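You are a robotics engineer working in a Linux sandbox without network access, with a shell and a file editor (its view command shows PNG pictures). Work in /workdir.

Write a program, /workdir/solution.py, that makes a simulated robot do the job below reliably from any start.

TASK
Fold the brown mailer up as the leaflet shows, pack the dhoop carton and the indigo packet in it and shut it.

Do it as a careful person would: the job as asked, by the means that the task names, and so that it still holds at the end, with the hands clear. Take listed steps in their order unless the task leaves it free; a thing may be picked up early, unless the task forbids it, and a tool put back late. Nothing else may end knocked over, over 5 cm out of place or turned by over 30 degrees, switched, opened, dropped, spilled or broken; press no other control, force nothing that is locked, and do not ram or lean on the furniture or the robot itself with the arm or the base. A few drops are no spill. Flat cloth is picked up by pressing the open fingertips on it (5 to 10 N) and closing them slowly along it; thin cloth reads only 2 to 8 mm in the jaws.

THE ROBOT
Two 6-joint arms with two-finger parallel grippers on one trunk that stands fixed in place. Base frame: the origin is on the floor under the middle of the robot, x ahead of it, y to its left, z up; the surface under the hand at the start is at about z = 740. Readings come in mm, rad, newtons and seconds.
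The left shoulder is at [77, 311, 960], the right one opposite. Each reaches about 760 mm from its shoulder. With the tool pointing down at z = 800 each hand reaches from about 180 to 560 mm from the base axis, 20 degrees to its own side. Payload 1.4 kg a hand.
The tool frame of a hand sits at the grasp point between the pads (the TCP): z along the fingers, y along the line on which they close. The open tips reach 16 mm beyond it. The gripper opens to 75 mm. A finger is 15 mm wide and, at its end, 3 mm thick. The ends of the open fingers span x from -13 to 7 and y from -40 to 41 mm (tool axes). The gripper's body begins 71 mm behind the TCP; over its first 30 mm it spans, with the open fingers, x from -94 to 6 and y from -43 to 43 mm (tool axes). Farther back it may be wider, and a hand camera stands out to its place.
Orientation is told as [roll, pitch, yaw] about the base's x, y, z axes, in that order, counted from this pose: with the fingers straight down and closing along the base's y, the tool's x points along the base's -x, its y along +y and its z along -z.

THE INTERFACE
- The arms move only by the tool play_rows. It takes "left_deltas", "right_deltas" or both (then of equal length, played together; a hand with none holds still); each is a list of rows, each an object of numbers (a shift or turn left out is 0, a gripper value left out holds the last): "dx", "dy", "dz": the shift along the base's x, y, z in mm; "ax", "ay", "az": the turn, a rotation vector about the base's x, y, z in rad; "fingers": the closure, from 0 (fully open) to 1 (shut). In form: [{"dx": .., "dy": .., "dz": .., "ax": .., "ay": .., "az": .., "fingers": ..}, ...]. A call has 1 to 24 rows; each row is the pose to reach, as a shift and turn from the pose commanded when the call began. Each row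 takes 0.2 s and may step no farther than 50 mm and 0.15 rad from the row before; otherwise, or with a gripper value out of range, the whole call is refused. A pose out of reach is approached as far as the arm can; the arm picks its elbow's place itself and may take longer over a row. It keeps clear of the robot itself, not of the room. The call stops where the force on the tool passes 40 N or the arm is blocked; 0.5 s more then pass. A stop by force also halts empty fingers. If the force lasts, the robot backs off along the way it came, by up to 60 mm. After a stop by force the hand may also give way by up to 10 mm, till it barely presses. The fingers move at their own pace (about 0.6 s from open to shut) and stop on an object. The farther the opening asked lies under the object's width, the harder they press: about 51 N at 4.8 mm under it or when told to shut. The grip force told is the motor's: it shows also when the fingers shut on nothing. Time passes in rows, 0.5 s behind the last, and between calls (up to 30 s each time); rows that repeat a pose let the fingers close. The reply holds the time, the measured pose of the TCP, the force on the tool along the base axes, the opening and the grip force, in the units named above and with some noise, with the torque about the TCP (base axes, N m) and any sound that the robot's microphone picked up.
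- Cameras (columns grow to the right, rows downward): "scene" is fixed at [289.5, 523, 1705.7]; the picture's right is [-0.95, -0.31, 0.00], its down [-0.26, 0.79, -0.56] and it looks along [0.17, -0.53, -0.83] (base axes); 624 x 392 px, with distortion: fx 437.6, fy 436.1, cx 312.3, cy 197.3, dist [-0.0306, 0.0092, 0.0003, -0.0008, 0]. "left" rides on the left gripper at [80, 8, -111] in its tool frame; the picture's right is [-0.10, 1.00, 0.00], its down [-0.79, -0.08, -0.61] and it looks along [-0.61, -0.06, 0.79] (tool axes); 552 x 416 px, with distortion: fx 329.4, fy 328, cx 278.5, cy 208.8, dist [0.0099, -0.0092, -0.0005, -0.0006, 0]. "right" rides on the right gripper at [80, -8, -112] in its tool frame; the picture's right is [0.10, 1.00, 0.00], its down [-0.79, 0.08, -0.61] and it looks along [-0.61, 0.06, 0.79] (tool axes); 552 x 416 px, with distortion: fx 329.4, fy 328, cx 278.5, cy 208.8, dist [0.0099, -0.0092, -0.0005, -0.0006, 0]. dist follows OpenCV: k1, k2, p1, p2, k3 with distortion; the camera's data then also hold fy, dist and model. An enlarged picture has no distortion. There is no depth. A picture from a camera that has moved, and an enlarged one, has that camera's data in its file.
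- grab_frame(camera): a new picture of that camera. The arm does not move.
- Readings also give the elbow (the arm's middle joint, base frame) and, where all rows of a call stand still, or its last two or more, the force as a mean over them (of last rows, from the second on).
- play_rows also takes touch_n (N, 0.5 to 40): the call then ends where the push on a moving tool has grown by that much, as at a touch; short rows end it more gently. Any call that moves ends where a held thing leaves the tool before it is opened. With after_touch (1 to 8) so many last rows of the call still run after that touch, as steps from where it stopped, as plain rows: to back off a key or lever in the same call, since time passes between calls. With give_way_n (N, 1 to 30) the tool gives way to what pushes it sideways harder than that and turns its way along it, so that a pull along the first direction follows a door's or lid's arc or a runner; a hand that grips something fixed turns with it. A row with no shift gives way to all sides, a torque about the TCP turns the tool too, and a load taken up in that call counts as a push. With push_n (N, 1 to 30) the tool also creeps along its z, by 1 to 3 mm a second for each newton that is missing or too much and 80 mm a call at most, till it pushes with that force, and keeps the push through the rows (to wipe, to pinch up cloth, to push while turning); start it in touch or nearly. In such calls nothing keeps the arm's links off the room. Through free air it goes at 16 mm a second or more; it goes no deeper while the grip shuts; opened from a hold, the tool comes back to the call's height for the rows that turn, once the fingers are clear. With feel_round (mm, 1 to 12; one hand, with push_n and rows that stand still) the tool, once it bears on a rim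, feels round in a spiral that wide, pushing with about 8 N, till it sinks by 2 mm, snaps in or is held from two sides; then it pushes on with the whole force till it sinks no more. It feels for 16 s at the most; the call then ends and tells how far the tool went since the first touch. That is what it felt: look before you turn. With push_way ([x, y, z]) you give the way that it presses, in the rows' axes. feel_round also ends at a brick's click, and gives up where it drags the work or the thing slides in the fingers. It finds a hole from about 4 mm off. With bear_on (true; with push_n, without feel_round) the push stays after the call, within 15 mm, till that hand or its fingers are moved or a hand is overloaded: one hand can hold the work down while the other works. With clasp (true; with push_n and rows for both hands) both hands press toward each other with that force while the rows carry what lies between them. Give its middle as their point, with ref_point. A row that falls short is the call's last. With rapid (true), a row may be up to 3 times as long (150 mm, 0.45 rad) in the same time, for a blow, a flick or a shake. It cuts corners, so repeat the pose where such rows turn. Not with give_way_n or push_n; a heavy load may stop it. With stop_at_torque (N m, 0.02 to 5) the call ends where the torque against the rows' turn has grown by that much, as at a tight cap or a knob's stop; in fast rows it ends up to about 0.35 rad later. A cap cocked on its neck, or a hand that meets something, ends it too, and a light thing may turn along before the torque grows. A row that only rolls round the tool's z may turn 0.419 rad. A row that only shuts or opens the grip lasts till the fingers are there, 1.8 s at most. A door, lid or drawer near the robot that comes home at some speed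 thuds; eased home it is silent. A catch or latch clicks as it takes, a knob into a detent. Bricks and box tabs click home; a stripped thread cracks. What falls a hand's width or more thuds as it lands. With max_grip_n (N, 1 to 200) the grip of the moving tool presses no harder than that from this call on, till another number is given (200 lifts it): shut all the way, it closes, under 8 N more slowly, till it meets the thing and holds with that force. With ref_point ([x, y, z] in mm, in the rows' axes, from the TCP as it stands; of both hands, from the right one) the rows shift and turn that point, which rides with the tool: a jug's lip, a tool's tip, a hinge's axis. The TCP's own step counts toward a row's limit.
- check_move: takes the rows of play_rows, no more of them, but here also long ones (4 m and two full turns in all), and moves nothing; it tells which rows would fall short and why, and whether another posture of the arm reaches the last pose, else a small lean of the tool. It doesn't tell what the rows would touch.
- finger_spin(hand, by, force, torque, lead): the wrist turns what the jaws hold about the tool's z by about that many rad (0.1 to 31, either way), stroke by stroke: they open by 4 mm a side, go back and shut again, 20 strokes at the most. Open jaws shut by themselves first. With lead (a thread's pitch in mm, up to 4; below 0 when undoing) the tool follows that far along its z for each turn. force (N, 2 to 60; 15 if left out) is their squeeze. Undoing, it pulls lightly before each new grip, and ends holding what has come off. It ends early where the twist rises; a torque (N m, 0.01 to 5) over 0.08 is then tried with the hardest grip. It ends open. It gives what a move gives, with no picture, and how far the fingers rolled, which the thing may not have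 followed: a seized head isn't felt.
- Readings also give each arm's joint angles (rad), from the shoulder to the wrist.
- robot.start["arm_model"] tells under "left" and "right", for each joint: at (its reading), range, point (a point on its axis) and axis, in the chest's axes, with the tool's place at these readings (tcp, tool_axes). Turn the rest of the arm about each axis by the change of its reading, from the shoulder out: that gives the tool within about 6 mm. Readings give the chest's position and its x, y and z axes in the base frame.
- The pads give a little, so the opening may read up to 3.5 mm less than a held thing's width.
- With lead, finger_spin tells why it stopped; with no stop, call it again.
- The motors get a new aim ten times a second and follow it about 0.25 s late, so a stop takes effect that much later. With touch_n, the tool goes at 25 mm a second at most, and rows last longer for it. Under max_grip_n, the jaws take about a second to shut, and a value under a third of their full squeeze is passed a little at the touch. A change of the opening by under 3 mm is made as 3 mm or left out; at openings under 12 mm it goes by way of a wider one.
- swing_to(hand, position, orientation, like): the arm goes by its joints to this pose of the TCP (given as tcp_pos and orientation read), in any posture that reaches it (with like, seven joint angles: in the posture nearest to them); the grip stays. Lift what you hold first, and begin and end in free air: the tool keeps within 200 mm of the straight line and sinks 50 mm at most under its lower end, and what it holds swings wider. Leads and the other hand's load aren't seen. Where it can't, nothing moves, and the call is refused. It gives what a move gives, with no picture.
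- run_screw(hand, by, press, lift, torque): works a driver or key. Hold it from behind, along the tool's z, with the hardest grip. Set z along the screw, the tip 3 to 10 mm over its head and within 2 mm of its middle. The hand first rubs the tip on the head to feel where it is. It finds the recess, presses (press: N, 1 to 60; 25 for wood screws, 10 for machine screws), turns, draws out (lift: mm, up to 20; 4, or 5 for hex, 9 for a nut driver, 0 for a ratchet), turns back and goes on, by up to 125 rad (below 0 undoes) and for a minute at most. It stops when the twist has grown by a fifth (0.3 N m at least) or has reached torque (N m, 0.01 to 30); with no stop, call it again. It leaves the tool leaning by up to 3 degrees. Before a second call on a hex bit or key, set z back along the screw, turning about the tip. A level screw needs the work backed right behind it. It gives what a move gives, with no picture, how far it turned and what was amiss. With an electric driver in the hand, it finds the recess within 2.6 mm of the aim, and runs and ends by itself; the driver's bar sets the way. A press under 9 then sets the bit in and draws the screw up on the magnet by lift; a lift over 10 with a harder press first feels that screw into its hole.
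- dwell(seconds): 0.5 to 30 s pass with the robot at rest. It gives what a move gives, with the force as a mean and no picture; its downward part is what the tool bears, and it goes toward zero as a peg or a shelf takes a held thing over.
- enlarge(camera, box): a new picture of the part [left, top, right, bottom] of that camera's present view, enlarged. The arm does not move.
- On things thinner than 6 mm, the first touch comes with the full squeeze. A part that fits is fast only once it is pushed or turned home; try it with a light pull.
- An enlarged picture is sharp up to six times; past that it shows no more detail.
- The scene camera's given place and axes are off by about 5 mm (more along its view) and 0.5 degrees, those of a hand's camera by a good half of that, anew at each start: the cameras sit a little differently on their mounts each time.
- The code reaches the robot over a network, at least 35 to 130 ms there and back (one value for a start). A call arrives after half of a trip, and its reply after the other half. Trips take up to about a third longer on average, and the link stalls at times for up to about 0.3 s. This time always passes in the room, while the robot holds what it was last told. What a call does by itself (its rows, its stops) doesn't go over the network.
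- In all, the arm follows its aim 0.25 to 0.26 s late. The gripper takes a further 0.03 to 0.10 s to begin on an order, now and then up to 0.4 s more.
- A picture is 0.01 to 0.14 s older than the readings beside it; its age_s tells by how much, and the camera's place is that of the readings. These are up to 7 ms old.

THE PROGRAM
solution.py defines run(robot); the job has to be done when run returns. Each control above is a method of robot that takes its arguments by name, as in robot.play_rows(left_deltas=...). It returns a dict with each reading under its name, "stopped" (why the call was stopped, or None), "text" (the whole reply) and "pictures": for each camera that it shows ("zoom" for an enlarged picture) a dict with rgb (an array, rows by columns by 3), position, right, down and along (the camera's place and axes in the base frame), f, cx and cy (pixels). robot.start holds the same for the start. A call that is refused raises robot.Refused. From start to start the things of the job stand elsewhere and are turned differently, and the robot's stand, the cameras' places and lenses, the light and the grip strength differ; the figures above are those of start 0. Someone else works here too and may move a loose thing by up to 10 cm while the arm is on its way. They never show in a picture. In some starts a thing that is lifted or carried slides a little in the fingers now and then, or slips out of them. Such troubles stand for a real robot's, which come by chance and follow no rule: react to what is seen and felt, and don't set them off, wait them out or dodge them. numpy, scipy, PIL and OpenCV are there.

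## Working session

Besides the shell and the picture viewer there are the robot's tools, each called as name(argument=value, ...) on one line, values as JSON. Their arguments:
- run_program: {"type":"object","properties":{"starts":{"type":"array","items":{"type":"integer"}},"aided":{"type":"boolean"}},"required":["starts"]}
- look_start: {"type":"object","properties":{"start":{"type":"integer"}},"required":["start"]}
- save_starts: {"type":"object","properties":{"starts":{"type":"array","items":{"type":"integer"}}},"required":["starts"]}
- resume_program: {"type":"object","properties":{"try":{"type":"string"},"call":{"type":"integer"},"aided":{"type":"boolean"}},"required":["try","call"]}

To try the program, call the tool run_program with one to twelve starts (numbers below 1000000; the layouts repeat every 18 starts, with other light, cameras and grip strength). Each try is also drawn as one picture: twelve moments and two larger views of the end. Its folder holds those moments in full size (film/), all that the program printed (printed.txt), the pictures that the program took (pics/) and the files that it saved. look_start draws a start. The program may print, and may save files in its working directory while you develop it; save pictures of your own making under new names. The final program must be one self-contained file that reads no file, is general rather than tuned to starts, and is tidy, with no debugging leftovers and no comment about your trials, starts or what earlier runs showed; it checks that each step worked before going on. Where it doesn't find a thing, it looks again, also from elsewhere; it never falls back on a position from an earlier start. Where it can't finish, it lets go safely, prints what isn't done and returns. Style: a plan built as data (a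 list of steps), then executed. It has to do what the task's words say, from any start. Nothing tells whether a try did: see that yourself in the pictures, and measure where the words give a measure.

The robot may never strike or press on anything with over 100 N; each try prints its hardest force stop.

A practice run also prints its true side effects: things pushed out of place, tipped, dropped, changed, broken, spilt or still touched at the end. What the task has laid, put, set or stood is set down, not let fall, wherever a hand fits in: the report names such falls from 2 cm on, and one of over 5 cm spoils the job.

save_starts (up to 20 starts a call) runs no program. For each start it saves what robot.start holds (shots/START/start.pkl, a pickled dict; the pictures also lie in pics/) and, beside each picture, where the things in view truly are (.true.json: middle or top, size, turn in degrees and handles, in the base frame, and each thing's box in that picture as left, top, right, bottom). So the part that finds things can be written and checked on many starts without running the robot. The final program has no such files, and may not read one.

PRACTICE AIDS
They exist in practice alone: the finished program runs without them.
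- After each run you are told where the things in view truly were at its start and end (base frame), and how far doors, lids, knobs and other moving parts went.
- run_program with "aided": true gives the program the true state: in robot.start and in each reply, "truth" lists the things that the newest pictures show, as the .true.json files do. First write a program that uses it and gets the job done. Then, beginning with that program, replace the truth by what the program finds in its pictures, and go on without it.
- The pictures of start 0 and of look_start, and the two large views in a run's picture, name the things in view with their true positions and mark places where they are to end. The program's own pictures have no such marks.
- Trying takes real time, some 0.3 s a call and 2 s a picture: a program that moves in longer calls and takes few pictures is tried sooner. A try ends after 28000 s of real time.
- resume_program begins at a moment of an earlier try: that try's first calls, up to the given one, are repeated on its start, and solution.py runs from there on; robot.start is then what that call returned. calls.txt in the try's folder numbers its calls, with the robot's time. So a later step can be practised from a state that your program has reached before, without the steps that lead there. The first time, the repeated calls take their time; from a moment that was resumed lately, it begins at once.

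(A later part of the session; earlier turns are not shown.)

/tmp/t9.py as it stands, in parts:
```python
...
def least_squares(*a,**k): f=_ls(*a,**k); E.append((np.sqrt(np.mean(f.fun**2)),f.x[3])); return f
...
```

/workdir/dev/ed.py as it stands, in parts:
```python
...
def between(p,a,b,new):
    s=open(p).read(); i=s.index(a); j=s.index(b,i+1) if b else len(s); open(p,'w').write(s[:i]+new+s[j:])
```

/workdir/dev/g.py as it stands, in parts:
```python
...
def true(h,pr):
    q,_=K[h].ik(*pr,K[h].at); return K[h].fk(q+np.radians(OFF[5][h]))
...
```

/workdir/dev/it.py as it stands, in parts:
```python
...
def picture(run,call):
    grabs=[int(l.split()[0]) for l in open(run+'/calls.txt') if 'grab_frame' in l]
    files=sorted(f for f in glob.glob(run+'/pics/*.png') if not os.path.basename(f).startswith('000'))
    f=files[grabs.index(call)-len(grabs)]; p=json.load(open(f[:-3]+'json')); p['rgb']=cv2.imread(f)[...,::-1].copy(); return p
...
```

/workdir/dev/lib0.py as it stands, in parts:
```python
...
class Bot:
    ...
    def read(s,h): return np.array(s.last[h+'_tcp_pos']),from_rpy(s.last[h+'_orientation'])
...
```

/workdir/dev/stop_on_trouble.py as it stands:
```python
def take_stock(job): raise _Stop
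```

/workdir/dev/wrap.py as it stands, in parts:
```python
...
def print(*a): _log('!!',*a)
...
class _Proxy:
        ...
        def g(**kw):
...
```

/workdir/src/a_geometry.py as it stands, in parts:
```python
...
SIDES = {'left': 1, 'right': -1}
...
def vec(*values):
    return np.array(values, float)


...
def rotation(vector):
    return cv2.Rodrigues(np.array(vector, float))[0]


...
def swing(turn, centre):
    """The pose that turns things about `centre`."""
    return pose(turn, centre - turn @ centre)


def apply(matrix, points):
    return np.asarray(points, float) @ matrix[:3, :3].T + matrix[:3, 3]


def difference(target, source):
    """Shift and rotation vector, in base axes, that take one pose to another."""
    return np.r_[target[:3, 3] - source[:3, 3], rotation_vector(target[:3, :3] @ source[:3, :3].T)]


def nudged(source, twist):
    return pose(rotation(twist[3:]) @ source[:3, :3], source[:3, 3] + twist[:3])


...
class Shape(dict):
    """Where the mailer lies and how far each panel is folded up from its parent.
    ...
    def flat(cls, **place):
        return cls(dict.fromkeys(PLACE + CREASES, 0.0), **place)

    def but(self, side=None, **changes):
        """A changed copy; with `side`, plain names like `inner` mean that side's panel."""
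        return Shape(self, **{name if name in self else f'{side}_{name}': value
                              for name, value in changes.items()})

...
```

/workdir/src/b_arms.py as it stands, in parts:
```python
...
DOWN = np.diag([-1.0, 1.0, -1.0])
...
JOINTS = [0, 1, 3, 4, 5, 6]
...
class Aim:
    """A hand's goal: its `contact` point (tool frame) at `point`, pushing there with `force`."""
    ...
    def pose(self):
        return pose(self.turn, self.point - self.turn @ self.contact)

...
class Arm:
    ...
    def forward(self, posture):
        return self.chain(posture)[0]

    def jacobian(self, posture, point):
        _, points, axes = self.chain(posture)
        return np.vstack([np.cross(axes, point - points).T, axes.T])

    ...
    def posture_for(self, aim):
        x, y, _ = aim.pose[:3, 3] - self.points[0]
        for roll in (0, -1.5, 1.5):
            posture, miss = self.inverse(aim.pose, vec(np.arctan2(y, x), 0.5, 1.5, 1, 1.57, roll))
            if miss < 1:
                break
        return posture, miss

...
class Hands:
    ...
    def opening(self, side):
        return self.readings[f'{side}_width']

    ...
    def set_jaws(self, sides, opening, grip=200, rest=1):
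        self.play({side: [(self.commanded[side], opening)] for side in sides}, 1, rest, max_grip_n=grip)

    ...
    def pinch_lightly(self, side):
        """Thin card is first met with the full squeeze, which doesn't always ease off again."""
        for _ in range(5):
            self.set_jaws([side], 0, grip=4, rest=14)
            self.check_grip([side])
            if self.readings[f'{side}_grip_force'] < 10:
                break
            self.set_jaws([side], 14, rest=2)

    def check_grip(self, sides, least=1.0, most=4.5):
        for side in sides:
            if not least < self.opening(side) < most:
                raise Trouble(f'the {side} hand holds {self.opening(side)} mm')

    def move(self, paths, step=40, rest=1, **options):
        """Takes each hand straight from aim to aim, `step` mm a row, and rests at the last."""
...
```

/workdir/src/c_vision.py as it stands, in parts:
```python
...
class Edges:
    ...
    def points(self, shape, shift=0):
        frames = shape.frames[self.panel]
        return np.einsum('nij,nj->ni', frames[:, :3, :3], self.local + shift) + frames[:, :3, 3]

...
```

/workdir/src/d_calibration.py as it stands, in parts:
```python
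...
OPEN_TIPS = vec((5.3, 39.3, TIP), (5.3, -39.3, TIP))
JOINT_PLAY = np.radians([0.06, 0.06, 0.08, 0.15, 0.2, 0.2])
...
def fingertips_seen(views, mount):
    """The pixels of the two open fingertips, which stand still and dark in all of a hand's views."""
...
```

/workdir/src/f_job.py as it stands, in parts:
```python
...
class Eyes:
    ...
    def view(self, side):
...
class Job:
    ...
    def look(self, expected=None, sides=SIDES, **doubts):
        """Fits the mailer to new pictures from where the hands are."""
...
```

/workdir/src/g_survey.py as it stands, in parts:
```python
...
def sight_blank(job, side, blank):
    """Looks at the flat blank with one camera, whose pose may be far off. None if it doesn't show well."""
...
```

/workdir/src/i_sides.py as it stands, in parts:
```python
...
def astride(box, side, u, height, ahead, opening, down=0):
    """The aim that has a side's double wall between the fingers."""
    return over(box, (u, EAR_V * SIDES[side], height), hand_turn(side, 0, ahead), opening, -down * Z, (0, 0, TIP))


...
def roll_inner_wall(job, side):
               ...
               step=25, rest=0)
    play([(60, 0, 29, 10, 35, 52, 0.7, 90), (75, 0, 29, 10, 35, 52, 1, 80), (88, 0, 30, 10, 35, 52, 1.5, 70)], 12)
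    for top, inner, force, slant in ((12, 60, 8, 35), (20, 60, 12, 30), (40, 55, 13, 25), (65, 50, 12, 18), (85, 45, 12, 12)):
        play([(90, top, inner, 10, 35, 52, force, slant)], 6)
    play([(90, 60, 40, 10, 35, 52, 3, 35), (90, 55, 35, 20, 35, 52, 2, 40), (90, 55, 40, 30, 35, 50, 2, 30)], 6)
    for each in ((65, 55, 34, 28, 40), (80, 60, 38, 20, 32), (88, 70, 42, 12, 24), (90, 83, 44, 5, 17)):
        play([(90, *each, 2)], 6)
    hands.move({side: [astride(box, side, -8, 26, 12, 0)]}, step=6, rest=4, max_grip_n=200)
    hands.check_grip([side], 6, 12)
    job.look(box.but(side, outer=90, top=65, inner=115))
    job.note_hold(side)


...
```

resume_program(try="runs/084_start24", call=218, aided=true)

```text
start 24: the program ran to its end; ended at 479 s after 28 calls; force stops 0; side effects: order box is still touched; order box right front ear is still touched; order box right back ear is still touched; order box right side is still touched; order box left side is still touched; order box left inner is still touched; picture: runs/085_start24/film.png
truly, at the start (base frame, mm): brown mailer middle [378.0, -69.0, 741.0], turned -117.0 degrees; dhoop carton middle [303.0, 172.0, 749.0], turned 167.0 degrees; brown mailer inside top [381.0, -71.0, 743.0], turned -117.0 degrees; indigo packet middle [615.0, -457.0, 751.0], turned -168.0 degrees; brown mailer left front ear middle [351.0, 73.0, 741.0], turned to -0.0 degrees (shut 90.0, open 0.0); brown mailer front wall middle [298.0, -29.0, 741.0], turned to 0.0 degrees (shut 90.0, open 0.0); brown mailer left outer wall middle [434.0, 44.0, 741.0], turned to -0.0 degrees (shut 90.0, open 0.0); brown mailer left wall top middle [450.0, 76.0, 741.0], turned to 0.0 degrees (shut 90.0, open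 0.0); brown mailer left inner wall middle [466.0, 107.0, 741.0], turned to 0.0 degrees (shut 90.0, open 0.0); brown mailer right front ear middle [248.0, -133.0, 741.0], turned to -0.0 degrees (shut 90.0, open 0.0); brown mailer left back ear middle [508.0, -5.0, 741.0], turned to 0.0 degrees (shut 90.0, open 0.0); brown mailer right outer wall middle [322.0, -182.0, 741.0], turned to -0.0 degrees (shut 90.0, open 0.0); brown mailer back wall middle [458.0, -109.0, 741.0], turned to -0.0 degrees (shut 90.0, open 0.0); brown mailer right wall top middle [306.0, -214.0, 741.0], turned to 0.0 degrees (shut 90.0, open 0.0); brown mailer right inner wall middle [290.0, -245.0, 741.0], turned to 0.0 degrees (shut 90.0, open 0.0); brown mailer right back ear middle [405.0, -211.0, 741.0], turned to 0.0 degrees (shut 90.0, open 0.0)
truly, at the end (base frame, mm): brown mailer middle [385.0, -36.0, 743.0], turned -88.0 degrees; dhoop carton middle [497.0, 280.0, 749.0], turned 167.0 degrees; brown mailer inside top [389.0, -36.0, 744.0], turned -88.0 degrees; indigo packet middle [615.0, -457.0, 751.0], turned -168.0 degrees; brown mailer left inner wall middle [382.0, 42.0, 778.0], turned to 75.9 degrees (shut 90.0, open 0.0); brown mailer left outer wall middle [382.0, 57.0, 776.0], turned to 89.0 degrees (shut 90.0, open 0.0); brown mailer left wall top middle [382.0, 54.0, 809.0], turned to 89.0 degrees (shut 90.0, open 0.0); brown mailer left front ear middle [349.0, 53.0, 776.0], turned to 89.4 degrees (shut 90.0, open 0.0); brown mailer right front ear middle [354.0, -129.0, 774.0], turned to 86.8 degrees (shut 90.0, open 0.0); brown mailer right outer wall middle [388.0, -162.0, 742.0], turned to 0.7 degrees (shut 90.0, open 0.0); brown mailer right back ear middle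 [420.0, -127.0, 774.0], turned to 87.0 degrees (shut 90.0, open 0.0); brown mailer left back ear middle [415.0, 54.0, 776.0], turned to 89.4 degrees (shut 90.0, open 0.0); brown mailer right wall top middle [389.0, -198.0, 742.0], turned to 1.2 degrees (shut 90.0, open 0.0); brown mailer right inner wall middle [390.0, -227.0, 760.0], turned to 34.1 degrees (shut 90.0, open 0.0); brown mailer front wall middle [327.0, -38.0, 775.0], turned to 87.2 degrees (shut 90.0, open 0.0); brown mailer back wall middle [443.0, -35.0, 775.0], turned to 87.3 degrees (shut 90.0, open 0.0)
truly, parts that move: brown mailer left front ear turns from 90 (shut) to 0 (open) degrees: -0 at the start, -6.8 to 145.1 on the way, 89.4 at the end; brown mailer front wall turns from 90 (shut) to 0 (open) degrees: 0 at the start, -1.5 to 139.7 on the way, 87.2 at the end; brown mailer left outer wall turns from 90 (shut) to 0 (open) degrees: -0 at the start, -4.6 to 90.4 on the way, 89 at the end; brown mailer left wall top turns from 90 (shut) to 0 (open) degrees: 0 at the start, -0.3 to 90.1 on the way, 89 at the end; brown mailer left inner wall turns from 90 (shut) to 0 (open) degrees: 0 at the start, 0 to 75.9 on the way, 75.9 at the end; brown mailer right front ear turns from 90 (shut) to 0 (open) degrees: -0 at the start, -6.8 to 145.5 on the way, 86.8 at the end; brown mailer left back ear turns from 90 (shut) to 0 (open) degrees: 0 at the start, -15.7 to 144.7 on the way, 89.4 at the end; brown mailer right outer wall turns from 90 (shut) to 0 (open) degrees: -0 at the start, -4.3 to 2.8 on the way, 0.7 at the end
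```

```bash
cd /workdir && ./sm 085 219 250 | sed -E 's/ L=-39//; s/ rfe=8. rbe=8.//; s/ ri=34//; s/ rt=1//; s/ r \[[^|]*//' | cut -c1-170
```

```text
220 roll_inne l [-8,221,139] e [0,1,-1] F [2,0,0] w52.0 g0 | 384,-36,-0 y1.7 p0 r-0 F=87 B=87 li=34
222 roll_inne l [-6,177,43] e [-1,1,0] F [-2,0,-1] w52.0 g0 | 384,-36,0 y1.7 p0 r0 F=87 B=87 lfe=87 lbe=86 lo=42 li=34
224 roll_inne l [-7,114,68] e [-1,3,-1] F [-2,1,1] w52.0 g0 | 385,-36,-0 y1.6 p0 r0 F=87 lo=86 li=34
226 roll_inne l [-8,103,62] e [9,-3,15] F [0,2,4] w52.0 g0 | 384,-36,-0 y1.6 p-0 r-0 F=87 lt=9 li=50
228 roll_inne l [-7,101,59] e [16,-9,23] F [2,3,8] w52.3 g1 | 384,-36,-0 y1.6 p-0 r-0 F=87 lt=18 li=62
230 roll_inne l [-7,98,53] e [19,-16,27] F [1,1,8] w52.3 g1 | 384,-36,-0 y1.6 p0 r-0 F=87 B=87 lt=44 li=66
232 roll_inne l [-7,101,43] e [19,-19,26] F [0,0,6] w52.5 g2 | 385,-36,-0 y1.6 p0 r0 F=87 B=87 lo=87 lt=75 li=63
234 roll_inne l [-6,101,40] e [22,-25,30] F [1,-2,6] w52.5 g3 | 385,-36,-0 y1.6 p0 r-0 F=87 B=87 lo=88 lt=80 li=67
236 roll_inne l [-8,82,54] e [0,2,4] F [0,0,0] w48.9 g0 | 385,-36,-0 y1.6 p0 r0 F=87 B=87 lfe=88 lbe=88 lo=80 lt=59 li=47
238 roll_inne l [-7,79,44] e [3,-3,7] F [-1,0,2] w40.0 g0 | 385,-36,-0 y1.6 p0 r-0 F=87 B=87 lo=84 lt=71 li=54
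240 roll_inne l [-7,79,36] e [5,-4,9] F [0,0,2] w31.7 g0 | 385,-36,-0 y1.6 p0 r-0 F=87 B=87 lo=88 lt=80 li=64
242 roll_inne l [-6,81,30] e [5,-6,10] F [-1,1,4] w23.9 g1 | 384,-36,-0 y1.6 p0 r-0 F=87 B=87 li=70
244 roll_inne l [-6,83,30] e [5,-9,13] F [-2,2,3] w18.5 g14 | 384,-36,-0 y1.6 p0 r-0 F=87 B=87 li=74
246 roll_inne l [-6,83,33] e [2,-6,7] F [-2,4,3] w17.7 g49 | 384,-36,1 y1.6 p0 r1 F=87 B=87 li=76
!! fold the left side wall: the left hand holds 17.7 mm
stopped
end real 73
```

```bash
cd /workdir
cat > /tmp/e.py <<'E'
import sys; sys.path.insert(0,'dev'); from ed import *
sub('src/i_sides.py','''    hands.check_grip([side], 6, 12)
    job.look(box.but(side, outer=90''','''    for _ in range(5):
        if hands.opening(side) > 12:
            hands.set_jaws([side], hands.opening(side) + 5)
            hands.move({side: [astride(box, side, -8, 10, 12, None)]}, step=6)
            hands.set_jaws([side], 0, rest=4)
    hands.check_grip([side], 6, 12)
    job.look(box.but(side, outer=90''')
E
python3 /tmp/e.py; ./b "runs/085_start24:left side@246" spy=2 moves=1 stop="right side" +dev/stop_on_trouble.py; for s in 19 20 22 25 26; do python3 - <<E
import pickle,glob
f=open('runs/084_start$s/events.pkl','rb'); prev=None; out=[]
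while f.peek(1):
    c,k,v=pickle.load(f)
    if isinstance(v,dict):
        for h in('left','right'):
            if prev and 13<prev[h+'_width']<24 and v[h+'_grip_force']>40 and 6<v[h+'_width']<21 and 180<c<330: out.append(f"{c} {h[0]} w{prev[h+'_width']}->{v[h+'_width']} g{v[h+'_grip_force']:.0f} z{prev[h+'_tcp_pos'][2]:.0f}->{v[h+'_tcp_pos'][2]:.0f}")
        prev=v
print($s,out)
E
done
```

```text
resume runs/085_start24 245 fold the left side wall
19 ['260 l w18.2->8.6 g42 z783->785', '311 r w15.7->8.6 g53 z782->783']
20 ['243 l w15.4->8.4 g58 z782->783', '294 r w17.4->8.4 g53 z777->779']
22 ['289 l w18.2->8.5 g50 z782->783']
25 []
26 []
```

resume_program(try="runs/085_start24", call=245, aided=true)

```text
start 24: the program ran to its end; ended at 527 s after 47 calls; force stops 0; side effects: none; picture: runs/086_start24/film.png
truly, at the start (base frame, mm): brown mailer middle [378.0, -69.0, 741.0], turned -117.0 degrees; dhoop carton middle [303.0, 172.0, 749.0], turned 167.0 degrees; brown mailer inside top [381.0, -71.0, 743.0], turned -117.0 degrees; indigo packet middle [615.0, -457.0, 751.0], turned -168.0 degrees; brown mailer left front ear middle [351.0, 73.0, 741.0], turned to -0.0 degrees (shut 90.0, open 0.0); brown mailer front wall middle [298.0, -29.0, 741.0], turned to 0.0 degrees (shut 90.0, open 0.0); brown mailer left outer wall middle [434.0, 44.0, 741.0], turned to -0.0 degrees (shut 90.0, open 0.0); brown mailer left wall top middle [450.0, 76.0, 741.0], turned to 0.0 degrees (shut 90.0, open 0.0); brown mailer left inner wall middle [466.0, 107.0, 741.0], turned to 0.0 degrees (shut 90.0, open 0.0); brown mailer right front ear middle [248.0, -133.0, 741.0], turned to -0.0 degrees (shut 90.0, open 0.0); brown mailer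 left back ear middle [508.0, -5.0, 741.0], turned to 0.0 degrees (shut 90.0, open 0.0); brown mailer right outer wall middle [322.0, -182.0, 741.0], turned to -0.0 degrees (shut 90.0, open 0.0); brown mailer back wall middle [458.0, -109.0, 741.0], turned to -0.0 degrees (shut 90.0, open 0.0); brown mailer right wall top middle [306.0, -214.0, 741.0], turned to 0.0 degrees (shut 90.0, open 0.0); brown mailer right inner wall middle [290.0, -245.0, 741.0], turned to 0.0 degrees (shut 90.0, open 0.0); brown mailer right back ear middle [405.0, -211.0, 741.0], turned to 0.0 degrees (shut 90.0, open 0.0)
truly, at the end (base frame, mm): brown mailer middle [397.0, -34.0, 741.0], turned -92.0 degrees; dhoop carton middle [497.0, 280.0, 749.0], turned 167.0 degrees; brown mailer inside top [401.0, -34.0, 743.0], turned -92.0 degrees; indigo packet middle [615.0, -457.0, 751.0], turned -168.0 degrees; brown mailer left wall top middle [400.0, 56.0, 806.0], turned to 93.1 degrees (shut 90.0, open 0.0); brown mailer right lid wing middle [490.0, -143.0, 847.0], turned to -1.5 degrees (shut 90.0, open 0.0); brown mailer left lid wing middle [497.0, 69.0, 847.0], turned to -1.4 degrees (shut 90.0, open 0.0); brown mailer right front ear middle [362.0, -124.0, 774.0], turned to 86.5 degrees (shut 90.0, open 0.0); brown mailer left front ear middle [368.0, 57.0, 774.0], turned to 89.5 degrees (shut 90.0, open 0.0); brown mailer left outer wall middle [401.0, 59.0, 774.0], turned to 89.6 degrees (shut 90.0, open 0.0); brown mailer left inner wall middle [400.0, 52.0, 774.0], turned to 86.3 degrees (shut 90.0, open 0.0); brown mailer right back ear middle [427.0, -127.0, 774.0], turned to 86.2 degrees (shut 90.0, open 0.0); brown mailer lid middle [493.0, -37.0, 848.0], turned to -39.0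 degrees (shut 90.0, open 0.0); brown mailer left back ear middle [433.0, 55.0, 774.0], turned to 89.5 degrees (shut 90.0, open 0.0); brown mailer front wall middle [340.0, -32.0, 774.0], turned to 87.9 degrees (shut 90.0, open 0.0); brown mailer tuck flap middle [548.0, -39.0, 911.0], turned to -0.0 degrees (shut 90.0, open 0.0)
truly, parts that move: brown mailer left front ear turns from 90 (shut) to 0 (open) degrees: -0 at the start, -0 to 90 on the way, 89.5 at the end; brown mailer front wall turns from 90 (shut) to 0 (open) degrees: 0 at the start, 0 to 87.9 on the way, 87.9 at the end; brown mailer left outer wall turns from 90 (shut) to 0 (open) degrees: -0 at the start, -0 to 90.4 on the way, 89.6 at the end; brown mailer left wall top turns from 90 (shut) to 0 (open) degrees: 0 at the start, 0 to 94.2 on the way, 93.1 at the end; brown mailer left inner wall turns from 90 (shut) to 0 (open) degrees: 0 at the start, 0 to 107.9 on the way, 86.3 at the end; brown mailer right front ear turns from 90 (shut) to 0 (open) degrees: -0 at the start, -0 to 86.8 on the way, 86.5 at the end; brown mailer left back ear turns from 90 (shut) to 0 (open) degrees: 0 at the start, 0 to 90 on the way, 89.5 at the end; brown mailer right outer wall turns from 90 (shut) to 0 (open) degrees: -0 at the start, -0 to 0.7 on the way, 0.3 at the end
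```

```bash
cd /workdir && ./sm 086 246 400 | sed -E 's/ L=-39//; s/ rfe=8. rbe=8.//; s/ ri=34//; s/ rt=1//; s/ r \[[^|]*//' | cut -c1-150
```

```text
246 roll_inne l [-6,83,33] e [2,-6,7] F [-2,4,3] w17.7 g49 | 384,-36,1 y1.6 p0 r1 F=87 B=87 li=76
248 roll_inne l [-5,83,33] e [3,-7,7] F [-3,2,2] w22.9 g1 | 385,-36,-0 y1.6 p0 r-0 F=87 B=87 li=72
250 roll_inne l [-4,82,21] e [3,-8,11] F [1,1,3] w22.9 g1 | 385,-36,-0 y1.6 p0 r-0 F=87 B=87 lt=92 li=72
252 roll_inne l [-5,87,22] e [3,-2,12] F [0,0,7] w8.6 g51 | 385,-36,-0 y1.6 p0 r-0 F=87 B=87 lt=72 li=108
look 254 fold_side/roll_inner_wall q0.89 n218 err[0.4 1.2 -0.7] 385,-36,-0 y1.6 p0 r-0 F=87 B=87 lt=72(-7) li=108(+7) rfe=87(-9) rbe=87
256 press_tab l [-8,87,22] e [3,-3,12] F [0,0,7] w9.1 g9 | 385,-36,-0 y1.6 p0 r-0 F=87 B=87 lt=72 li=108
>> 257 press/play_once heard: click, click
258 press l [15,89,19] e [-17,-1,-10] F [-2,-2,0] w9.4 g5 | 391,-37,0 y-1.8 p0 r0 F=87 B=87 lt=81 li=99
260 press l [17,88,12] e [24,-32,37] F [-3,-2,17] w9.4 g5 | 392,-37,-0 y-2.3 p-0 r0 F=87 B=87 lt=82 li=99
262 press l [17,88,10] e [43,-48,56] F [-5,1,25] w9.4 g4 | 392,-37,-0 y-2.3 p-0 r0 F=87 B=87 lt=91
264 press l [20,88,14] e [-12,-2,-9] F [-3,1,0] w9.4 g5 | 392,-37,0 y-2.3 p0 r0 F=87 B=87 lt=91
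266 release| 393,-37,0 y-2.3 p0 r0 F=87 B=87 lt=91
268 release| 396,-35,0 y-1.7 p0 r0 F=88 B=88 lt=91
270 lift_off| 396,-35,1 y-1.6 p-0 r0 F=88 B=88 lt=91
272 release l [22,90,15] e [0,0,0] F [2,-4,-2] w9.4 g4 | 397,-34,1 y-1.6 p0 r0 F=88 B=88 lt=91
274 release l [22,90,14] e [0,-1,0] F [0,2,0] w24.4 g0 | 396,-34,-0 y-1.6 p0 r-0 F=88 B=88
276 lift_off l [21,90,110] e [-1,0,-5] F [0,0,-1] w24.4 g0 | 397,-34,-0 y-1.6 p-0 r-0 F=88
278 fold_side l [-30,89,196] e [0,-1,1] F [-2,0,-1] w74.9 g0| 397,-34,-0 y-1.6 p-0 r0 F=88
look 280 fold_side q0.88 n767 err[0.8 2.1 -0.4] 397,-34,-0 y-1.6 p-0 r0 F=88(+6)(+4)
282 seat_wall l [48,98,90] e [0,0,3] F [0,0,0] w43.9 g0| 397,-34,-0 y-1.6 p-0 r0 F=88 B=88 rbe=86
284 seat_wall l [49,98,32] e [1,-1,4] F [-2,2,3] w43.9 g0 | 397,-34,-0 y-1.8 p-0 r0 F=88 B=88
286 seat_wall l [40,100,12] e [53,-38,63] F [-3,2,25] w44.5 g3 | 398,-34,-0 y-1.9 p-0 r0 F=88 B=88 lt=94 li=86
288 seat_wall l [47,100,85] e [-1,1,-1] F [0,0,-2] w43.9 g0 | 398,-34,-0 y-1.9 p-0 r0 F=88 B=88 lt=93 li=86
290 fold_side l [-34,86,195] e [1,-2,1] F [-2,0,0] w74.9 g0| 398,-34,-0 y-1.9 p-0 r0 F=88 lt=93 li=86
look 292 fold_side q0.86 n758 err[0.2 2.7 -0.4] 398,-34,-0 y-1.9 p-0 r0 F=88 lt=93 li=86
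stopped
end real 108
```

```bash
cd /workdir && cat > /tmp/e.py <<'E'
import sys; sys.path.insert(0,'dev'); from ed import *
between('src/i_sides.py',"    hands.move({side: [astride(box, side, -8, 26, 12, 0)]}","    hands.check_grip([side], 6, 12)",'''    for _ in range(4):      # the tabs graze the floor, and only a low, hard pinch gets them by
        hands.move({side: [astride(box, side, -8, 12, 12, hands.opening(side) + 4)]}, step=6)
        hands.set_jaws([side], 0, rest=4)
        if hands.opening(side) < 12:
            break
''')
E
python3 /tmp/e.py; grep -E ' cal ' runs/084_start*/log.txt | cut -c1-300; grep -n -A14 'fold the wings' runs/084_start20/log.txt | sed -E 's/ [lr](fe|be|o)=(8[6-9]|9[01])(\([^)]*\))?//g' | cut -c1-210 | head -20; ./ev 084_start20 409 418
```

```text
runs/084_start19/log.txt: cal 17 [2.0, 2.3, 2.5, 3.4, 2.6, 2.6, 3.4, 1.0, 1.4, 2.6, 1.3, 2.0, 3.1, 3.5, 1.5, 1.6, 1.9] {'left': [-0.4, -0.8, 1.0, -1.1, -1.2, 1.0], 'right': [0.1, 0.1, 0.1, -0.4, 0.2, -1.2]} 331,97,0 y-13.3 p0 r0 
runs/084_start20/log.txt: cal 17 [1.8, 2.3, 1.9, 2.7, 2.5, 1.8, 2.6, 2.5, 1.5, 2.1, 2.6, 1.6, 2.0, 2.2, 2.2, 3.7, 2.9] {'left': [-3.2, -0.3, 0.6, 1.5, -1.8, -3.8], 'right': [3.4, -0.3, -0.2, -5.3, 0.8, -1.5]} 349,60,0 y10.5 p0 r0 
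runs/084_start22/log.txt: cal 17 [2.1, 1.3, 1.4, 1.6, 1.8, 1.2, 1.4, 2.3, 1.8, 1.3, 1.2, 1.5, 2.7, 2.8, 2.8, 2.2, 2.1] {'left': [-0.7, -0.5, 0.7, -0.7, -0.3, -2.5], 'right': [0.1, 0.3, 0.1, -1.1, -0.7, 2.8]} 355,76,0 y-18.4 p0 r0 
runs/084_start24/log.txt: cal 18 [3.0, 2.4, 2.4, 3.9, 2.1, 2.3, 4.0, 2.8, 1.6, 2.7, 2.3, 1.0, 2.1, 0.7, 2.6, 2.5, 2.6, 2.4] {'left': [-0.3, 0.0, 0.6, -0.5, -0.2, 0.5], 'right': [-1.3, -0.6, 0.9, -0.6, -2.4, 1.0]} 378,-69,0 y-26.8 p0 r0 
runs/084_start25/log.txt: cal 18 [2.5, 2.0, 2.0, 3.0, 3.4, 2.5, 4.0, 2.9, 2.0, 1.3, 1.9, 1.7, 0.8, 1.9, 1.1, 2.2, 1.6, 0.9] {'left': [-1.9, -0.3, 1.2, 0.3, -2.2, 0.1], 'right': [0.8, -0.6, 0.7, -2.0, -0.3, -0.8]} 374,-24,0 y-1.0 p0 r0 
runs/084_start26/log.txt: cal 18 [1.9, 1.2, 1.4, 2.0, 1.2, 4.4, 2.1, 1.0, 1.3, 1.8, 2.1, 1.0, 2.3, 2.2, 2.1, 2.2, 1.8, 2.1] {'left': [-0.1, 0.2, -0.3, -0.3, -1.1, 1.8], 'right': [-0.2, -0.0, 0.5, -0.2, 0.8, -1.3]} 395,158,0 y23.9 p0 r0 
75:== fold the wings call 408 t=784 real 1348
76- look 411 fold_wings q0.89 n666 err[7.5 17.1 3.4] 392,-12,-0 y-2.7 p0 r0 L=-38 lw=-1(-5) lt=90 li=89 rw=-1(-4) rt=93 ri=86
77:!! fold the wings: the right hand holds 0.0 mm
78- look 423 take_stock q0.90 n682 err[7.7 15.6 3.2] 394,-12,-0 y-0.1 p0 r0 lw=-1(-10) lt=90 li=89 rw=-2(-11) rt=93(-4) ri=86(+3)
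79- look 426 fold_wings q0.89 n697 err[7.6 16.2 3.3] 394,-12,-0 y-0.1 p0 r0 L=-43(+6) lw=-1(-10) lt=90 li=89 rw=-2(-11) rt=93(-3) ri=86(+3)
80-  >> 427 fold_wings/play_once right hand out of reach, approached as far as the arm can: row 4 (row 4: joint 4 at its end (1 is at the shoulder); short by 40.0 mm and 0.052 rad)
81:!! fold the wings: the right hand could not get to its aim
82- look 435 take_stock q0.89 n686 err[8.4 15.8 3.2] 394,-12,-0 y-0.1 p0 r0 L=-43(+4) lw=-1(-12) lt=90 li=89 rw=-2(-12) rt=93 ri=86
83- look 438 fold_wings q0.89 n700 err[8.3 16.1 3.2] 394,-12,-0 y-0.1 p0 r0 L=-43(+4) lw=-1(-13) lt=90 li=89 rw=-2(-12) rt=93 ri=86
84-  >> 439 fold_wings/play_once right hand out of reach, approached as far as the arm can: row 4 (row 4: joint 4 at its end (1 is at the shoulder); short by 33.0 mm and 0.035 rad)
85:!! fold the wings: the right hand could not get to its aim
86:!! Not done: fold the wings; shut the lid
87-end real 1397
409 t787.1 l [367,81,945] F[-1,1,0] w75.1 g0 r [359,-117,953] F[-6,-2,-2] w74.5 g0 
412 t789.9 l [433,236,979] F[7,0,2] w75.1 g0 r [416,-260,984] F[0,1,0] w74.5 g0 
413 t794.3 l [470,204,902] F[-3,1,0] w60.0 g0 r [575,-241,887] F[10,-3,-1] w59.7 g0 
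414 t796.3 l [470,204,902] F[-2,0,0] w60.0 g0 r [490,-106,869] F[-9,2,1] w59.7 g0 
415 t797.7 l [470,203,902] F[-1,0,1] w60.0 g0 r [478,-106,863] F[-4,2,0] w0.0 g40 
416 t798.7 l [470,204,903] F[0,0,0] w60.0 g0 r [480,-106,865] F[2,-2,-2] w0.0 g40 
417 t799.9 l [470,204,902] F[2,0,-1] w67.9 g0 r [480,-106,865] F[-4,0,-1] w0.0 g40 
418 t800.9 l [470,204,902] F[1,0,0] w67.9 g0 r [479,-106,864] F[-3,1,0] w0.0 g40 
```

```bash
cd /workdir && grep -E ' look| item' runs/084_start20/log.txt | cut -c1-110 | awk 'NR<=9 || NR%6==0'; ls runs/084_start20 | grep -v -E '^(look|item)' ; python3 - <<'E'
import json,glob
for n in (2,20):
    for f in glob.glob(f'/workdir/shots/{n}/pics/000_scene.true.json'):
        print(n,[(t['name'],t['centre'],t.get('yaw')) for t in json.load(open(f))['things'] if t['name'] in('brown mailer','dhoop carton')])
E
```

```text
 item 40 find_item/find_in_view dhoop 407,373 y52 true [416.0, 356.0, 749.0] y-131.0 t0
 item 48 pick_up/find_in_view dhoop 407,375 y52 true [416.0, 356.0, 749.0] y-131.0 t0
 item 60 find_item/find_in_view dhoop none true [502.0, 320.0, 749.0] y-131.0 t0
 item 62 find_item/find_in_view dhoop none true [502.0, 320.0, 749.0] y-131.0 t0
 item 64 find_item/find_in_view dhoop 495,342 y52 true [502.0, 320.0, 749.0] y-131.0 t0
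 item 66 find_item/find_in_view indig none true [522.0, -187.0, 751.0] y-137.0 t0
 item 68 find_item/find_in_view indig 538,-165 y46 true [522.0, -187.0, 751.0] y-137.0 t0
 item 76 pick_up/find_in_view indig 541,-162 y46 true [522.0, -187.0, 751.0] y-137.0 t0
 item 87 find_item/find_in_view indig 624,-223 y46 true [559.0, -253.0, 751.0] y-137.0 t0
 look 100 raise_side_flaps q0.92 n329 err[4.6 13.3 3.3] 344,41,0 y7.4 p-0 r-0 li=35(+4) ri=26
 look 173 fold_ear q0.78 n534 err[6.9 16.1 3.4] 380,-8,-0 y0.2 p-0 r0 F=82 B=79 L=-39(+7) lfe=86 lbe=87 rbe=-8
 look 229 fold_side/raise_outer_wall q0.87 n397 err[5.7 15.2 3.1] 382,-12,-0 y-0.7 p-0 r0 F=88 B=87 L=-39(+8) 
 look 310 fold_side q0.89 n679 err[7.7 17.8 3.4] 417,-6,-0 y-1.7 p0 r0 L=-39(+6) lfe=90 lbe=90 lo=90 lt=91 li=
 look 350 pack/lies_inside q0.89 n674 err[7.1 18.1 3.5] 392,-12,-0 y-2.7 p0 r0 L=-38 lfe=90 lbe=90(+5) lw=-1(-
 item 386 find_item/find_in_view indig 613,-321 y45 true [589.0, -346.0, 751.0] y-138.0 t0
 look 423 take_stock q0.90 n682 err[7.7 15.6 3.2] 394,-12,-0 y-0.1 p0 r0 lfe=90(+6) lbe=90(+7) lw=-1(-10) lo=9
calls.txt
events.pkl
film
film.png
log.txt
pics
printed.txt
solution.py
state.pkl
2 [('brown mailer', [345.0, 46.0, 741.0], -83.0), ('dhoop carton', [416.0, 356.0, 749.0], -131.0)]
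```

```bash
cd /workdir && ls runs/084_start20/pics | head -8; cat dev/it.py dev/core.py | cut -c1-260; head -c 600 runs/084_start20/pics/002_left.json; ls shots | tr '\n' ' '
```

```text
000_left.json
000_left.png
000_right.json
000_right.png
000_scene.json
000_scene.png
002_left.json
002_left.png
exec(open('/workdir/dev/core.py').read())
def picture(run,call):
    grabs=[int(l.split()[0]) for l in open(run+'/calls.txt') if 'grab_frame' in l]
    files=sorted(f for f in glob.glob(run+'/pics/*.png') if not os.path.basename(f).startswith('000'))
    f=files[grabs.index(call)-len(grabs)]; p=json.load(open(f[:-3]+'json')); p['rgb']=cv2.imread(f)[...,::-1].copy(); return p
def load_view(run,v): return View(picture(run,v[0]),v[2],v[3])
def load_item(f):
    d=pickle.load(open(f,'rb')); d['v']=load_view(os.path.dirname(f),d['view']); d['it']=DHOOP if 'dh' in d['item'] else INDIGO; return d
import glob,sys,os,pickle,json,time
for _f in sorted(glob.glob('/workdir/src/[a-z]_*.py')): exec(compile(open(_f).read(),_f,'exec'))
np.set_printoptions(suppress=True,linewidth=200,precision=2)
def overlay(view,shape,gain=1.2):
    im=np.clip(view.rgb[...,::-1]*gain,0,255).astype('u1').copy(); im[view.hidden>0]=im[view.hidden>0]*.6+(60,0,0)
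    e=Edges(view,shape,4); w,s=e.match(shape,.8)
    for p,ok in zip(e.pixels,(s>0)&(abs(w)<2)): cv2.circle(im,tuple((p*16).round().astype(int)),16,(0,255,0) if ok else (0,0,255),-1,cv2.LINE_AA,4)
    return im
def sheet(ims,cols=3,scale=1,path='/tmp/a.png'):
    ims=list(ims)+[ims[0]*0]*(-len(ims)%cols); W=np.vstack([np.hstack(ims[i:i+cols]) for i in range(0,len(ims),cols)])
    cv2.imwrite(path,cv2.resize(W,None,fx=scale,fy=scale,interpolation=cv2.INTER_AREA))
{"position": [281.6, 189.5, 1075.7], "right": [0.0071, 0.8662, -0.4997], "down": [0.8731, 0.2382, 0.4254], "along": [0.4876, -0.4393, -0.7545], "f": 329.4, "cx": 278.5, "cy": 208.8, "fy": 328.0, "dist": [0.0099, -0.0092, -0.0005, -0.0006, 0], "model": "radial", "age_s": 0.022}0 1 10 11 12 13 14 15 16 17 2 3 4 5 6 7 8 9 
```

```bash
cd /workdir && cat > dev/recal.py <<'E'
"""rebuilds the sightings of a run: python3 dev/recal.py runs/084_start20 ... -> run/sight.pkl"""
exec(open('/workdir/dev/it.py').read())
import io,types
sys.modules['sol']=sys.modules['__main__']
def load_job(run,name=None):
    M=pickle.load(open(run+'/state.pkl','rb')); m=[v for k,v in M.items() if name is None or name in k][0]
    u=pickle.Unpickler(io.BytesIO(m['job'])); u.persistent_load=lambda p:None; return u.load()[0],m['calls']
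def events(run):
    f=open(run+'/events.pkl','rb'); E=[]
    while f.peek(1): E.append(pickle.load(f))
    return E
def sightings_of(run):
    job,_=load_job(run); done,end=load_job(run,'dhoop'); E={c:v for c,k,v in events(run) if k=='play_rows'}; S=[]
    for l in open(run+'/calls.txt'):
        if 'grab_frame' in l and (c:=int(l.split()[0]))<=end:
            side='left' if 'left' in l else 'right'; job.hands.readings=E[c-1]
            job.eyes.robot=types.SimpleNamespace(grab_frame=lambda camera:{'pictures':{camera:picture(run,c)}})
            s=sight_blank(job,side,S[-1].blank if S else done.box)
            if s: S.append(s)
    return job,S
if __name__=='__main__' and sys.argv[0].endswith('recal.py'):
    for run in sys.argv[1:]:
        job,S=sightings_of(run); tips={h:fingertips_seen([s.view for s in S if s.side==h],job.eyes.told[h]) for h in SIDES}
        for s in S: s.view=types.SimpleNamespace(camera=s.view.camera,focal=s.view.focal,centre=s.view.centre); s.blank=dict(s.blank)
        pickle.dump((job.hands.arms,job.eyes.told,S,tips),open(run+'/sight.pkl','wb')); print(run,len(S))
E
OMP_NUM_THREADS=1 python3 dev/recal.py runs/084_start{19,20,22} & OMP_NUM_THREADS=1 python3 dev/recal.py runs/084_start{24,25,26}; wait
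```

```text
Traceback (most recent call last):
  File "/workdir/dev/recal.py", line 23, in <module>
    job,S=sightings_of(run); tips={h:fingertips_seen([s.view for s in S if s.side==h],job.eyes.told[h]) for h in SIDES}
                                     ~~~~~~~~~~~~~~~^^^^^^^^^^^^^^^^^^^^^^^^^^^^^^^^^^^^^^^^^^^^^^^^^^^
  File "/workdir/src/d_calibration.py", line 21, in fingertips_seen
    light = np.percentile([view.rgb.max(axis=2) for view in views], 70, axis=0)
IndexError: index -1 is out of bounds for axis 0 with size 0
Traceback (most recent call last):
  File "/workdir/dev/recal.py", line 23, in <module>
    job,S=sightings_of(run); tips={h:fingertips_seen([s.view for s in S if s.side==h],job.eyes.told[h]) for h in SIDES}
                                     ~~~~~~~~~~~~~~~^^^^^^^^^^^^^^^^^^^^^^^^^^^^^^^^^^^^^^^^^^^^^^^^^^^
  File "/workdir/src/d_calibration.py", line 21, in fingertips_seen
    light = np.percentile([view.rgb.max(axis=2) for view in views], 70, axis=0)
IndexError: index -1 is out of bounds for axis 0 with size 0
```

```bash
cd /workdir && head -3 runs/084_start20/calls.txt | cut -c1-150; sed -i "s/side='left' if 'left' in l else 'right'; /side='left' if np.linalg.norm(np.array(picture(run,c)['position'])-E[c-1]['left_tcp_pos'])<150 else 'right'; /" dev/recal.py; (OMP_NUM_THREADS=1 python3 dev/recal.py runs/084_start{19,20,22} & OMP_NUM_THREADS=1 python3 dev/recal.py runs/084_start{24,25,26}; wait) 2>&1 | tail -7
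```

```text
1 2.6 s play_rows
2 2.7 s grab_frame
3 6.9 s play_rows
runs/084_start24 18
runs/084_start25 18
runs/084_start26 18
runs/084_start19 17
runs/084_start20 17
runs/084_start22 17
```

```bash
cd /workdir && cat > dev/cal2.py <<'E'
exec(open('/workdir/dev/core.py').read())
def true_blank(n):
    m=[t for t in json.load(open(f'/workdir/shots/{n%18}/pics/000_scene.true.json'))['things'] if t['name']=='brown mailer'][0]
    return Shape.flat(x=m['centre'][0],y=m['centre'][1],yaw=m['yaw']+90)
def solve(run,known,base=(0,0),sag=0,prior=1,loss='soft_l1'):
    arms,mounts,S,tips=pickle.load(open(run+'/sight.pkl','rb')); T=true_blank(int(run.split('start')[1]))
    per=np.r_[np.radians([1.5,1,1,2,2,2.5])*prior,2,2,2.5,np.radians([.3]*3),[base[0]+1e-4]*3,np.radians([base[1]+1e-5]*3)]
    doubts=np.r_[per,per,(.3,.3,.3) if known else (99,99,99)]; W=[]
    for e in S:
        play=arms[e.side].jacobian(e.joints,e.view.camera[:3,3])*JOINT_PLAY; W.append(np.linalg.cholesky(np.linalg.inv(play@play.T+np.linalg.inv(e.information))).T); e.g=Shape(e.blank).ground
    def errors(v):
        P={h:v[18*k:][:18] for k,h in enumerate(SIDES)}; M={h:nudged(mounts[h],P[h][6:12]) for h in P}; B={h:pose(np.eye(3),P[h][12:15])@swing(rotation(P[h][15:]),arms[h].points[0]) for h in P}
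        G=np.linalg.inv(T.but(x=T['x']+v[36],y=T['y']+v[37],yaw=T['yaw']+v[38]).ground); r=[]
        for e,w in zip(S,W): r+=[*w@difference(e.g@G@B[e.side]@arms[e.side].forward(e.joints+P[e.side][:6])@M[e.side],e.view.camera)]
        for h in P:
            l=apply(np.linalg.inv(M[h]),OPEN_TIPS); r+=[*(l[:,:2]/l[:,2:]*S[0].view.focal+[e for e in S if e.side==h][0].view.centre-tips[h]).ravel()/.6]
        return np.r_[r,v/doubts]
    s=least_squares(errors,np.zeros(39),x_scale=doubts,loss=loss,f_scale=2); v=s.x; n=6*len(S)
    txt=f'{run[-2:]} k{known} data {np.sum(s.fun[:n]**2):.0f} tips {np.sum(s.fun[n:n+8]**2):.1f} prior {np.sum(s.fun[n+8:]**2):.0f} blank {v[36:].round(1)}'
    for k in(0,1): p=v[18*k:][:18]; txt+=f' | {np.degrees(p[:6]).round(1)}'+(f' base {p[12:15].round(0)} {np.degrees(p[15:]).round(1)}' if any(base) else '')
    return ' '.join(txt.split())
E
cat > /tmp/t.py <<'E'
exec(open('/workdir/dev/cal2.py').read())
for n in (20,19,25):
    for k in (0,1): print(solve(f'runs/084_start{n}',k))
print(solve('runs/084_start20',1,base=(20,2)))
print(solve('runs/084_start20',0,prior=3))
E
OMP_NUM_THREADS=1 python3 /tmp/t.py
```

```text
20 k0 data 94 tips 5.7 prior 30 blank [ 3.7 13.8 3.5] | [-3.2 -0.3 0.6 1.5 -1.8 -3.8] | [ 3.4 -0.3 -0.2 -5.3 0.8 -1.5]
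20 k1 data 199 tips 32.0 prior 259 blank [0.3 3.7 2.4] | [-1.6 0. -0.2 1.7 -1.9 -3.2] | [ 2.5 -2.1 2.6 -6.2 0.9 -1.2]
19 k0 data 98 tips 1.1 prior 23 blank [-1.4 -0.6 -0.3] | [-0.4 -0.8 1. -1.1 -1.2 1. ] | [ 0.1 0.1 0.1 -0.4 0.2 -1.2]
19 k1 data 100 tips 1.3 prior 24 blank [-0.2 -0. -0.2] | [-0.6 -0.6 0.8 -1. -1.2 0.9] | [ 0.1 0.4 -0.3 -0.2 0.2 -1.4]
25 k0 data 91 tips 5.4 prior 13 blank [1.1 3.6 1. ] | [-1.9 -0.3 1.2 0.3 -2.2 0.1] | [ 0.8 -0.6 0.7 -2. -0.3 -0.8]
25 k1 data 105 tips 9.0 prior 19 blank [0.2 0.3 0.6] | [-1.5 -0.1 0.8 0.4 -2.2 0.1] | [ 0.4 -1. 1.4 -2.3 -0.3 -0.7]
20 k1 data 53 tips 3.5 prior 25 blank [ 0. -0. 0.] | [-0.1 -0.2 1.2 0.9 -1.8 -4.2] base [11. 0. 3.] [ 0.1 -0.1 0.1] | [-0. 0.2 0.3 -5.8 0.6 -1.4] base [-24. 5. 4.] [-0.2 -0.5 -0.1]
20 k0 data 94 tips 5.4 prior 11 blank [ 3.7 14.1 3.5] | [-3.3 -0.4 0.7 1.5 -1.8 -3.8] | [ 3.4 -0.3 -0.2 -5.3 0.8 -1.4]
```

```bash
cd /workdir && cat > /tmp/t.py <<'E'
exec(open('/workdir/dev/cal2.py').read()); 
import types
for n in (19,20,22,24,25,26):
    run=f'runs/084_start{n}'; arms,mounts,S,tips=pickle.load(open(run+'/sight.pkl','rb'))
    f=open(run+'/events.pkl','rb'); e=[pickle.load(f) for _ in range(12)][-1][2]
    d={h:(a.forward(np.array(e[h+'_joint angles'])[JOINTS])[:3,3]-e[h+'_tcp_pos']).round(1) for h,a in arms.items()}
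    print(n,[a.points[0].round(1).tolist() for a in arms.values()],d,e['chest position'],e['chest axes'][0])
    print('   ',solve(run,1,base=(20,.01)))
E
OMP_NUM_THREADS=1 python3 /tmp/t.py | sed 's/array//g; s/\[-*0\. -*0\. -*0\.\]//g'
```

```text
19 [[60.2, 300.1, 919.1], [60.0, -299.9, 919.1]] {'left': ([ 0.7, -0.1,  0.3]), 'right': ([ 0.1, -0.2,  0.3])} [0.1, 0.1, 960.0] [1.0, 0.0, 0.0]
    19 k1 data 91 tips 1.3 prior 24 blank  | [-1. -0.5 1.3 -1.4 -1.1 0.7] base [ 0. -3. 2.] [ 0. -0. 0.] | [ 0.1 0.1 0.2 -0.3 0.2 -1.5] base [3. 1. 0.] 
20 [[60.1, 299.9, 919.1], [59.9, -300.1, 919.1]] {'left': ([ 0.5, -0.2,  0.2]), 'right': ([ 0. , -0.2, -0.2])} [0.0, -0.1, 960.0] [1.0, 0.0, 0.0]
    20 k1 data 61 tips 3.7 prior 25 blank [ 0. -0. 0.1] | [-0.2 -0.2 1.2 0.9 -1.7 -4.2] base [11. -0. 3.] [ 0. -0. 0.] | [-0.4 -0. 0.3 -5.8 0.9 -1.7] base [-25. 7. 5.] 
22 [[60.1, 300.0, 919.1], [59.9, -300.0, 919.1]] {'left': ([ 0.6, -0.4, -0.4]), 'right': ([ 0.1, -0.5, -0.1])} [0.0, 0.0, 960.0] [1.0, 0.0, 0.0]
    22 k1 data 58 tips 1.8 prior 6 blank  | [-0.2 -0.4 0.8 -0.9 -0.3 -2.6] base [-0. -3. 1.] [ 0. -0. 0.] | [-0.5 0.4 0.3 -1.4 -0.7 2.8] base [-6. -2. 2.] 
24 [[60.0, 300.1, 919.2], [59.8, -299.9, 919.2]] {'left': ([0.1, 0.2, 0.3]), 'right': ([-0.2, -0.3,  0.3])} [-0.1, 0.1, 960.1] [1.0, 0.0, 0.0]
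    24 k1 data 105 tips 5.8 prior 15 blank [-0. -0. 0.1] | [-0.3 0.1 0.7 -0.6 -0.2 0.4] base [ 1. -0. 1.] [ 0. -0. 0.] | [-1.6 -0.5 1.2 -0.9 -2.4 0.8] base [0. 3. 2.] 
25 [[60.1, 300.1, 919.1], [59.9, -299.9, 919.1]] {'left': ([ 0.1,  0.3, -0.1]), 'right': ([-0.3, -0.1, -0.4])} [0.0, 0.1, 960.0] [1.0, 0.0, 0.0]
    25 k1 data 84 tips 6.8 prior 13 blank [ 0. -0. -0.] | [-1. -0.2 1.4 0. -2.3 0. ] base [5. 1. 2.] [ 0. -0. 0.] | [-0.4 -0.4 0.9 -2.3 -0.3 -0.8] base [-6. 3. 2.] 
26 [[60.0, 300.0, 919.0], [59.8, -300.0, 919.0]] {'left': ([0.3, 0.4, 0. ]), 'right': ([-0.3, -0.1,  0.4])} [-0.1, -0.0, 959.9] [1.0, 0.0, 0.0]
    26 k1 data 72 tips 2.5 prior 8 blank [ 0. -0. 0.] | [-0.2 0.2 -0.2 -0.5 -1.1 1.8] base [-2. 4. 1.]  | [-0.2 0.3 0.5 -0.4 0.8 -1.2] base [-2. 3. 2.] 
```

```bash
cd /workdir && cat > dev/cal3.py <<'E'
exec(open('/workdir/dev/cal2.py').read())
def solve(run,known,model,extra):
    """model(arm,joints,offsets,e)->tool pose"""
    arms,mounts,S,tips=pickle.load(open(run+'/sight.pkl','rb')); T=true_blank(int(run.split('start')[1]))
    per=np.r_[np.radians([1.5,1,1,2.5,2,2.5]),2,2,2.5,np.radians([.3]*3),extra]; N=len(per)
    doubts=np.r_[per,per,(.3,.3,.3) if known else (99,99,99)]; W=[]
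    for e in S:
        play=arms[e.side].jacobian(e.joints,e.view.camera[:3,3])*JOINT_PLAY; W.append(np.linalg.cholesky(np.linalg.inv(play@play.T+np.linalg.inv(e.information))).T); e.g=Shape(e.blank).ground
    def errors(v):
        P={h:v[N*k:][:N] for k,h in enumerate(SIDES)}; M={h:nudged(mounts[h],P[h][6:12]) for h in P}
        G=np.linalg.inv(T.but(x=T['x']+v[-3],y=T['y']+v[-2],yaw=T['yaw']+v[-1]).ground); r=[]
        for e,w in zip(S,W): r+=[*w@difference(e.g@G@model(arms[e.side],e.joints,P[e.side][:6],P[e.side][12:])@M[e.side],e.view.camera)]
        for h in P:
            l=apply(np.linalg.inv(M[h]),OPEN_TIPS); r+=[*(l[:,:2]/l[:,2:]*S[0].view.focal+[e for e in S if e.side==h][0].view.centre-tips[h]).ravel()/.6]
        return np.r_[r,v/doubts]
    s=least_squares(errors,np.zeros(len(doubts)),x_scale=doubts,loss='soft_l1',f_scale=2); v=s.x; n=6*len(S)
    return np.sum(s.fun[:n+8]**2),np.sum(s.fun[n+8:]**2),v[-3:],[v[N*k:][:N] for k in(0,1)],arms
def m0(a,q,o,e): return a.forward(q+o)
def m1(a,q,o,e): return pose(np.eye(3),e)@a.forward(q+o)
def m2(a,q,o,e):
    P=a.forward(q+o); P[:3,3]=a.forward(q+np.r_[e,0,0,0])[:3,3]; return P
def m3(a,q,o,e): return a.forward(q+o)@pose(rotation(e[3:]),e[:3])
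RUNS=[f'runs/084_start{n}' for n in(19,20,22,24,25,26)]
E
cat > /tmp/t.py <<'E'
exec(open('/workdir/dev/cal3.py').read())
for name,m,x in(('joints',m0,[]),('base',m1,[15]*3),('tcp-rot',m2,np.radians([1,1,1])),('tool',m3,np.r_[3,3,3,np.radians([3,3,3])])):
    R=[solve(r,1,m,x) for r in RUNS]; print(name,[f'{r[0]:.0f}+{r[1]:.0f}' for r in R])
    if name=='base':
        for r in R:
            print('  ',[(m(a,a.home,p[:6],p[12:])-a.forward(a.home))[:3,3].round().astype(int).tolist() for a,p in zip(r[4].values(),r[3])],
              [(m(a,q:=a.posture_for(Aim(vec(380,100*SIDES[h],800),DOWN))[0],p[:6],p[12:])-a.forward(q))[:3,3].round().astype(int).tolist() for (h,a),p in zip(r[4].items(),r[3])])
E
OMP_NUM_THREADS=1 python3 /tmp/t.py
```

```text
joints ['101+24', '232+252', '103+12', '121+14', '114+18', '92+12']
base ['92+24', '64+23', '60+6', '111+15', '90+13', '75+8']
   [[-1, -1, -1], [3, 0, -1]] [[1, 0, 1], [2, 0, -1]]
   [[2, 1, 1], [-6, -8, 1]] [[0, 5, 2], [-2, 12, 1]]
   [[0, -1, 0], [-2, 3, -1]] [[0, -1, 0], [-3, 1, -2]]
   [[2, 0, -2], [-1, 5, -3]] [[0, 2, -2], [1, -1, 2]]
   [[0, -4, -4], [-1, -2, -1]] [[-2, 5, 0], [0, 4, 0]]
   [[2, 3, 0], [1, 0, -2]] [[0, -1, 0], [-2, -1, -2]]
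tcp-rot ['126+23', '602+121', '208+10', '371+13', '376+17', '153+8']
tool ['91+20', '201+102', '86+9', '104+11', '80+17', '67+10']
```

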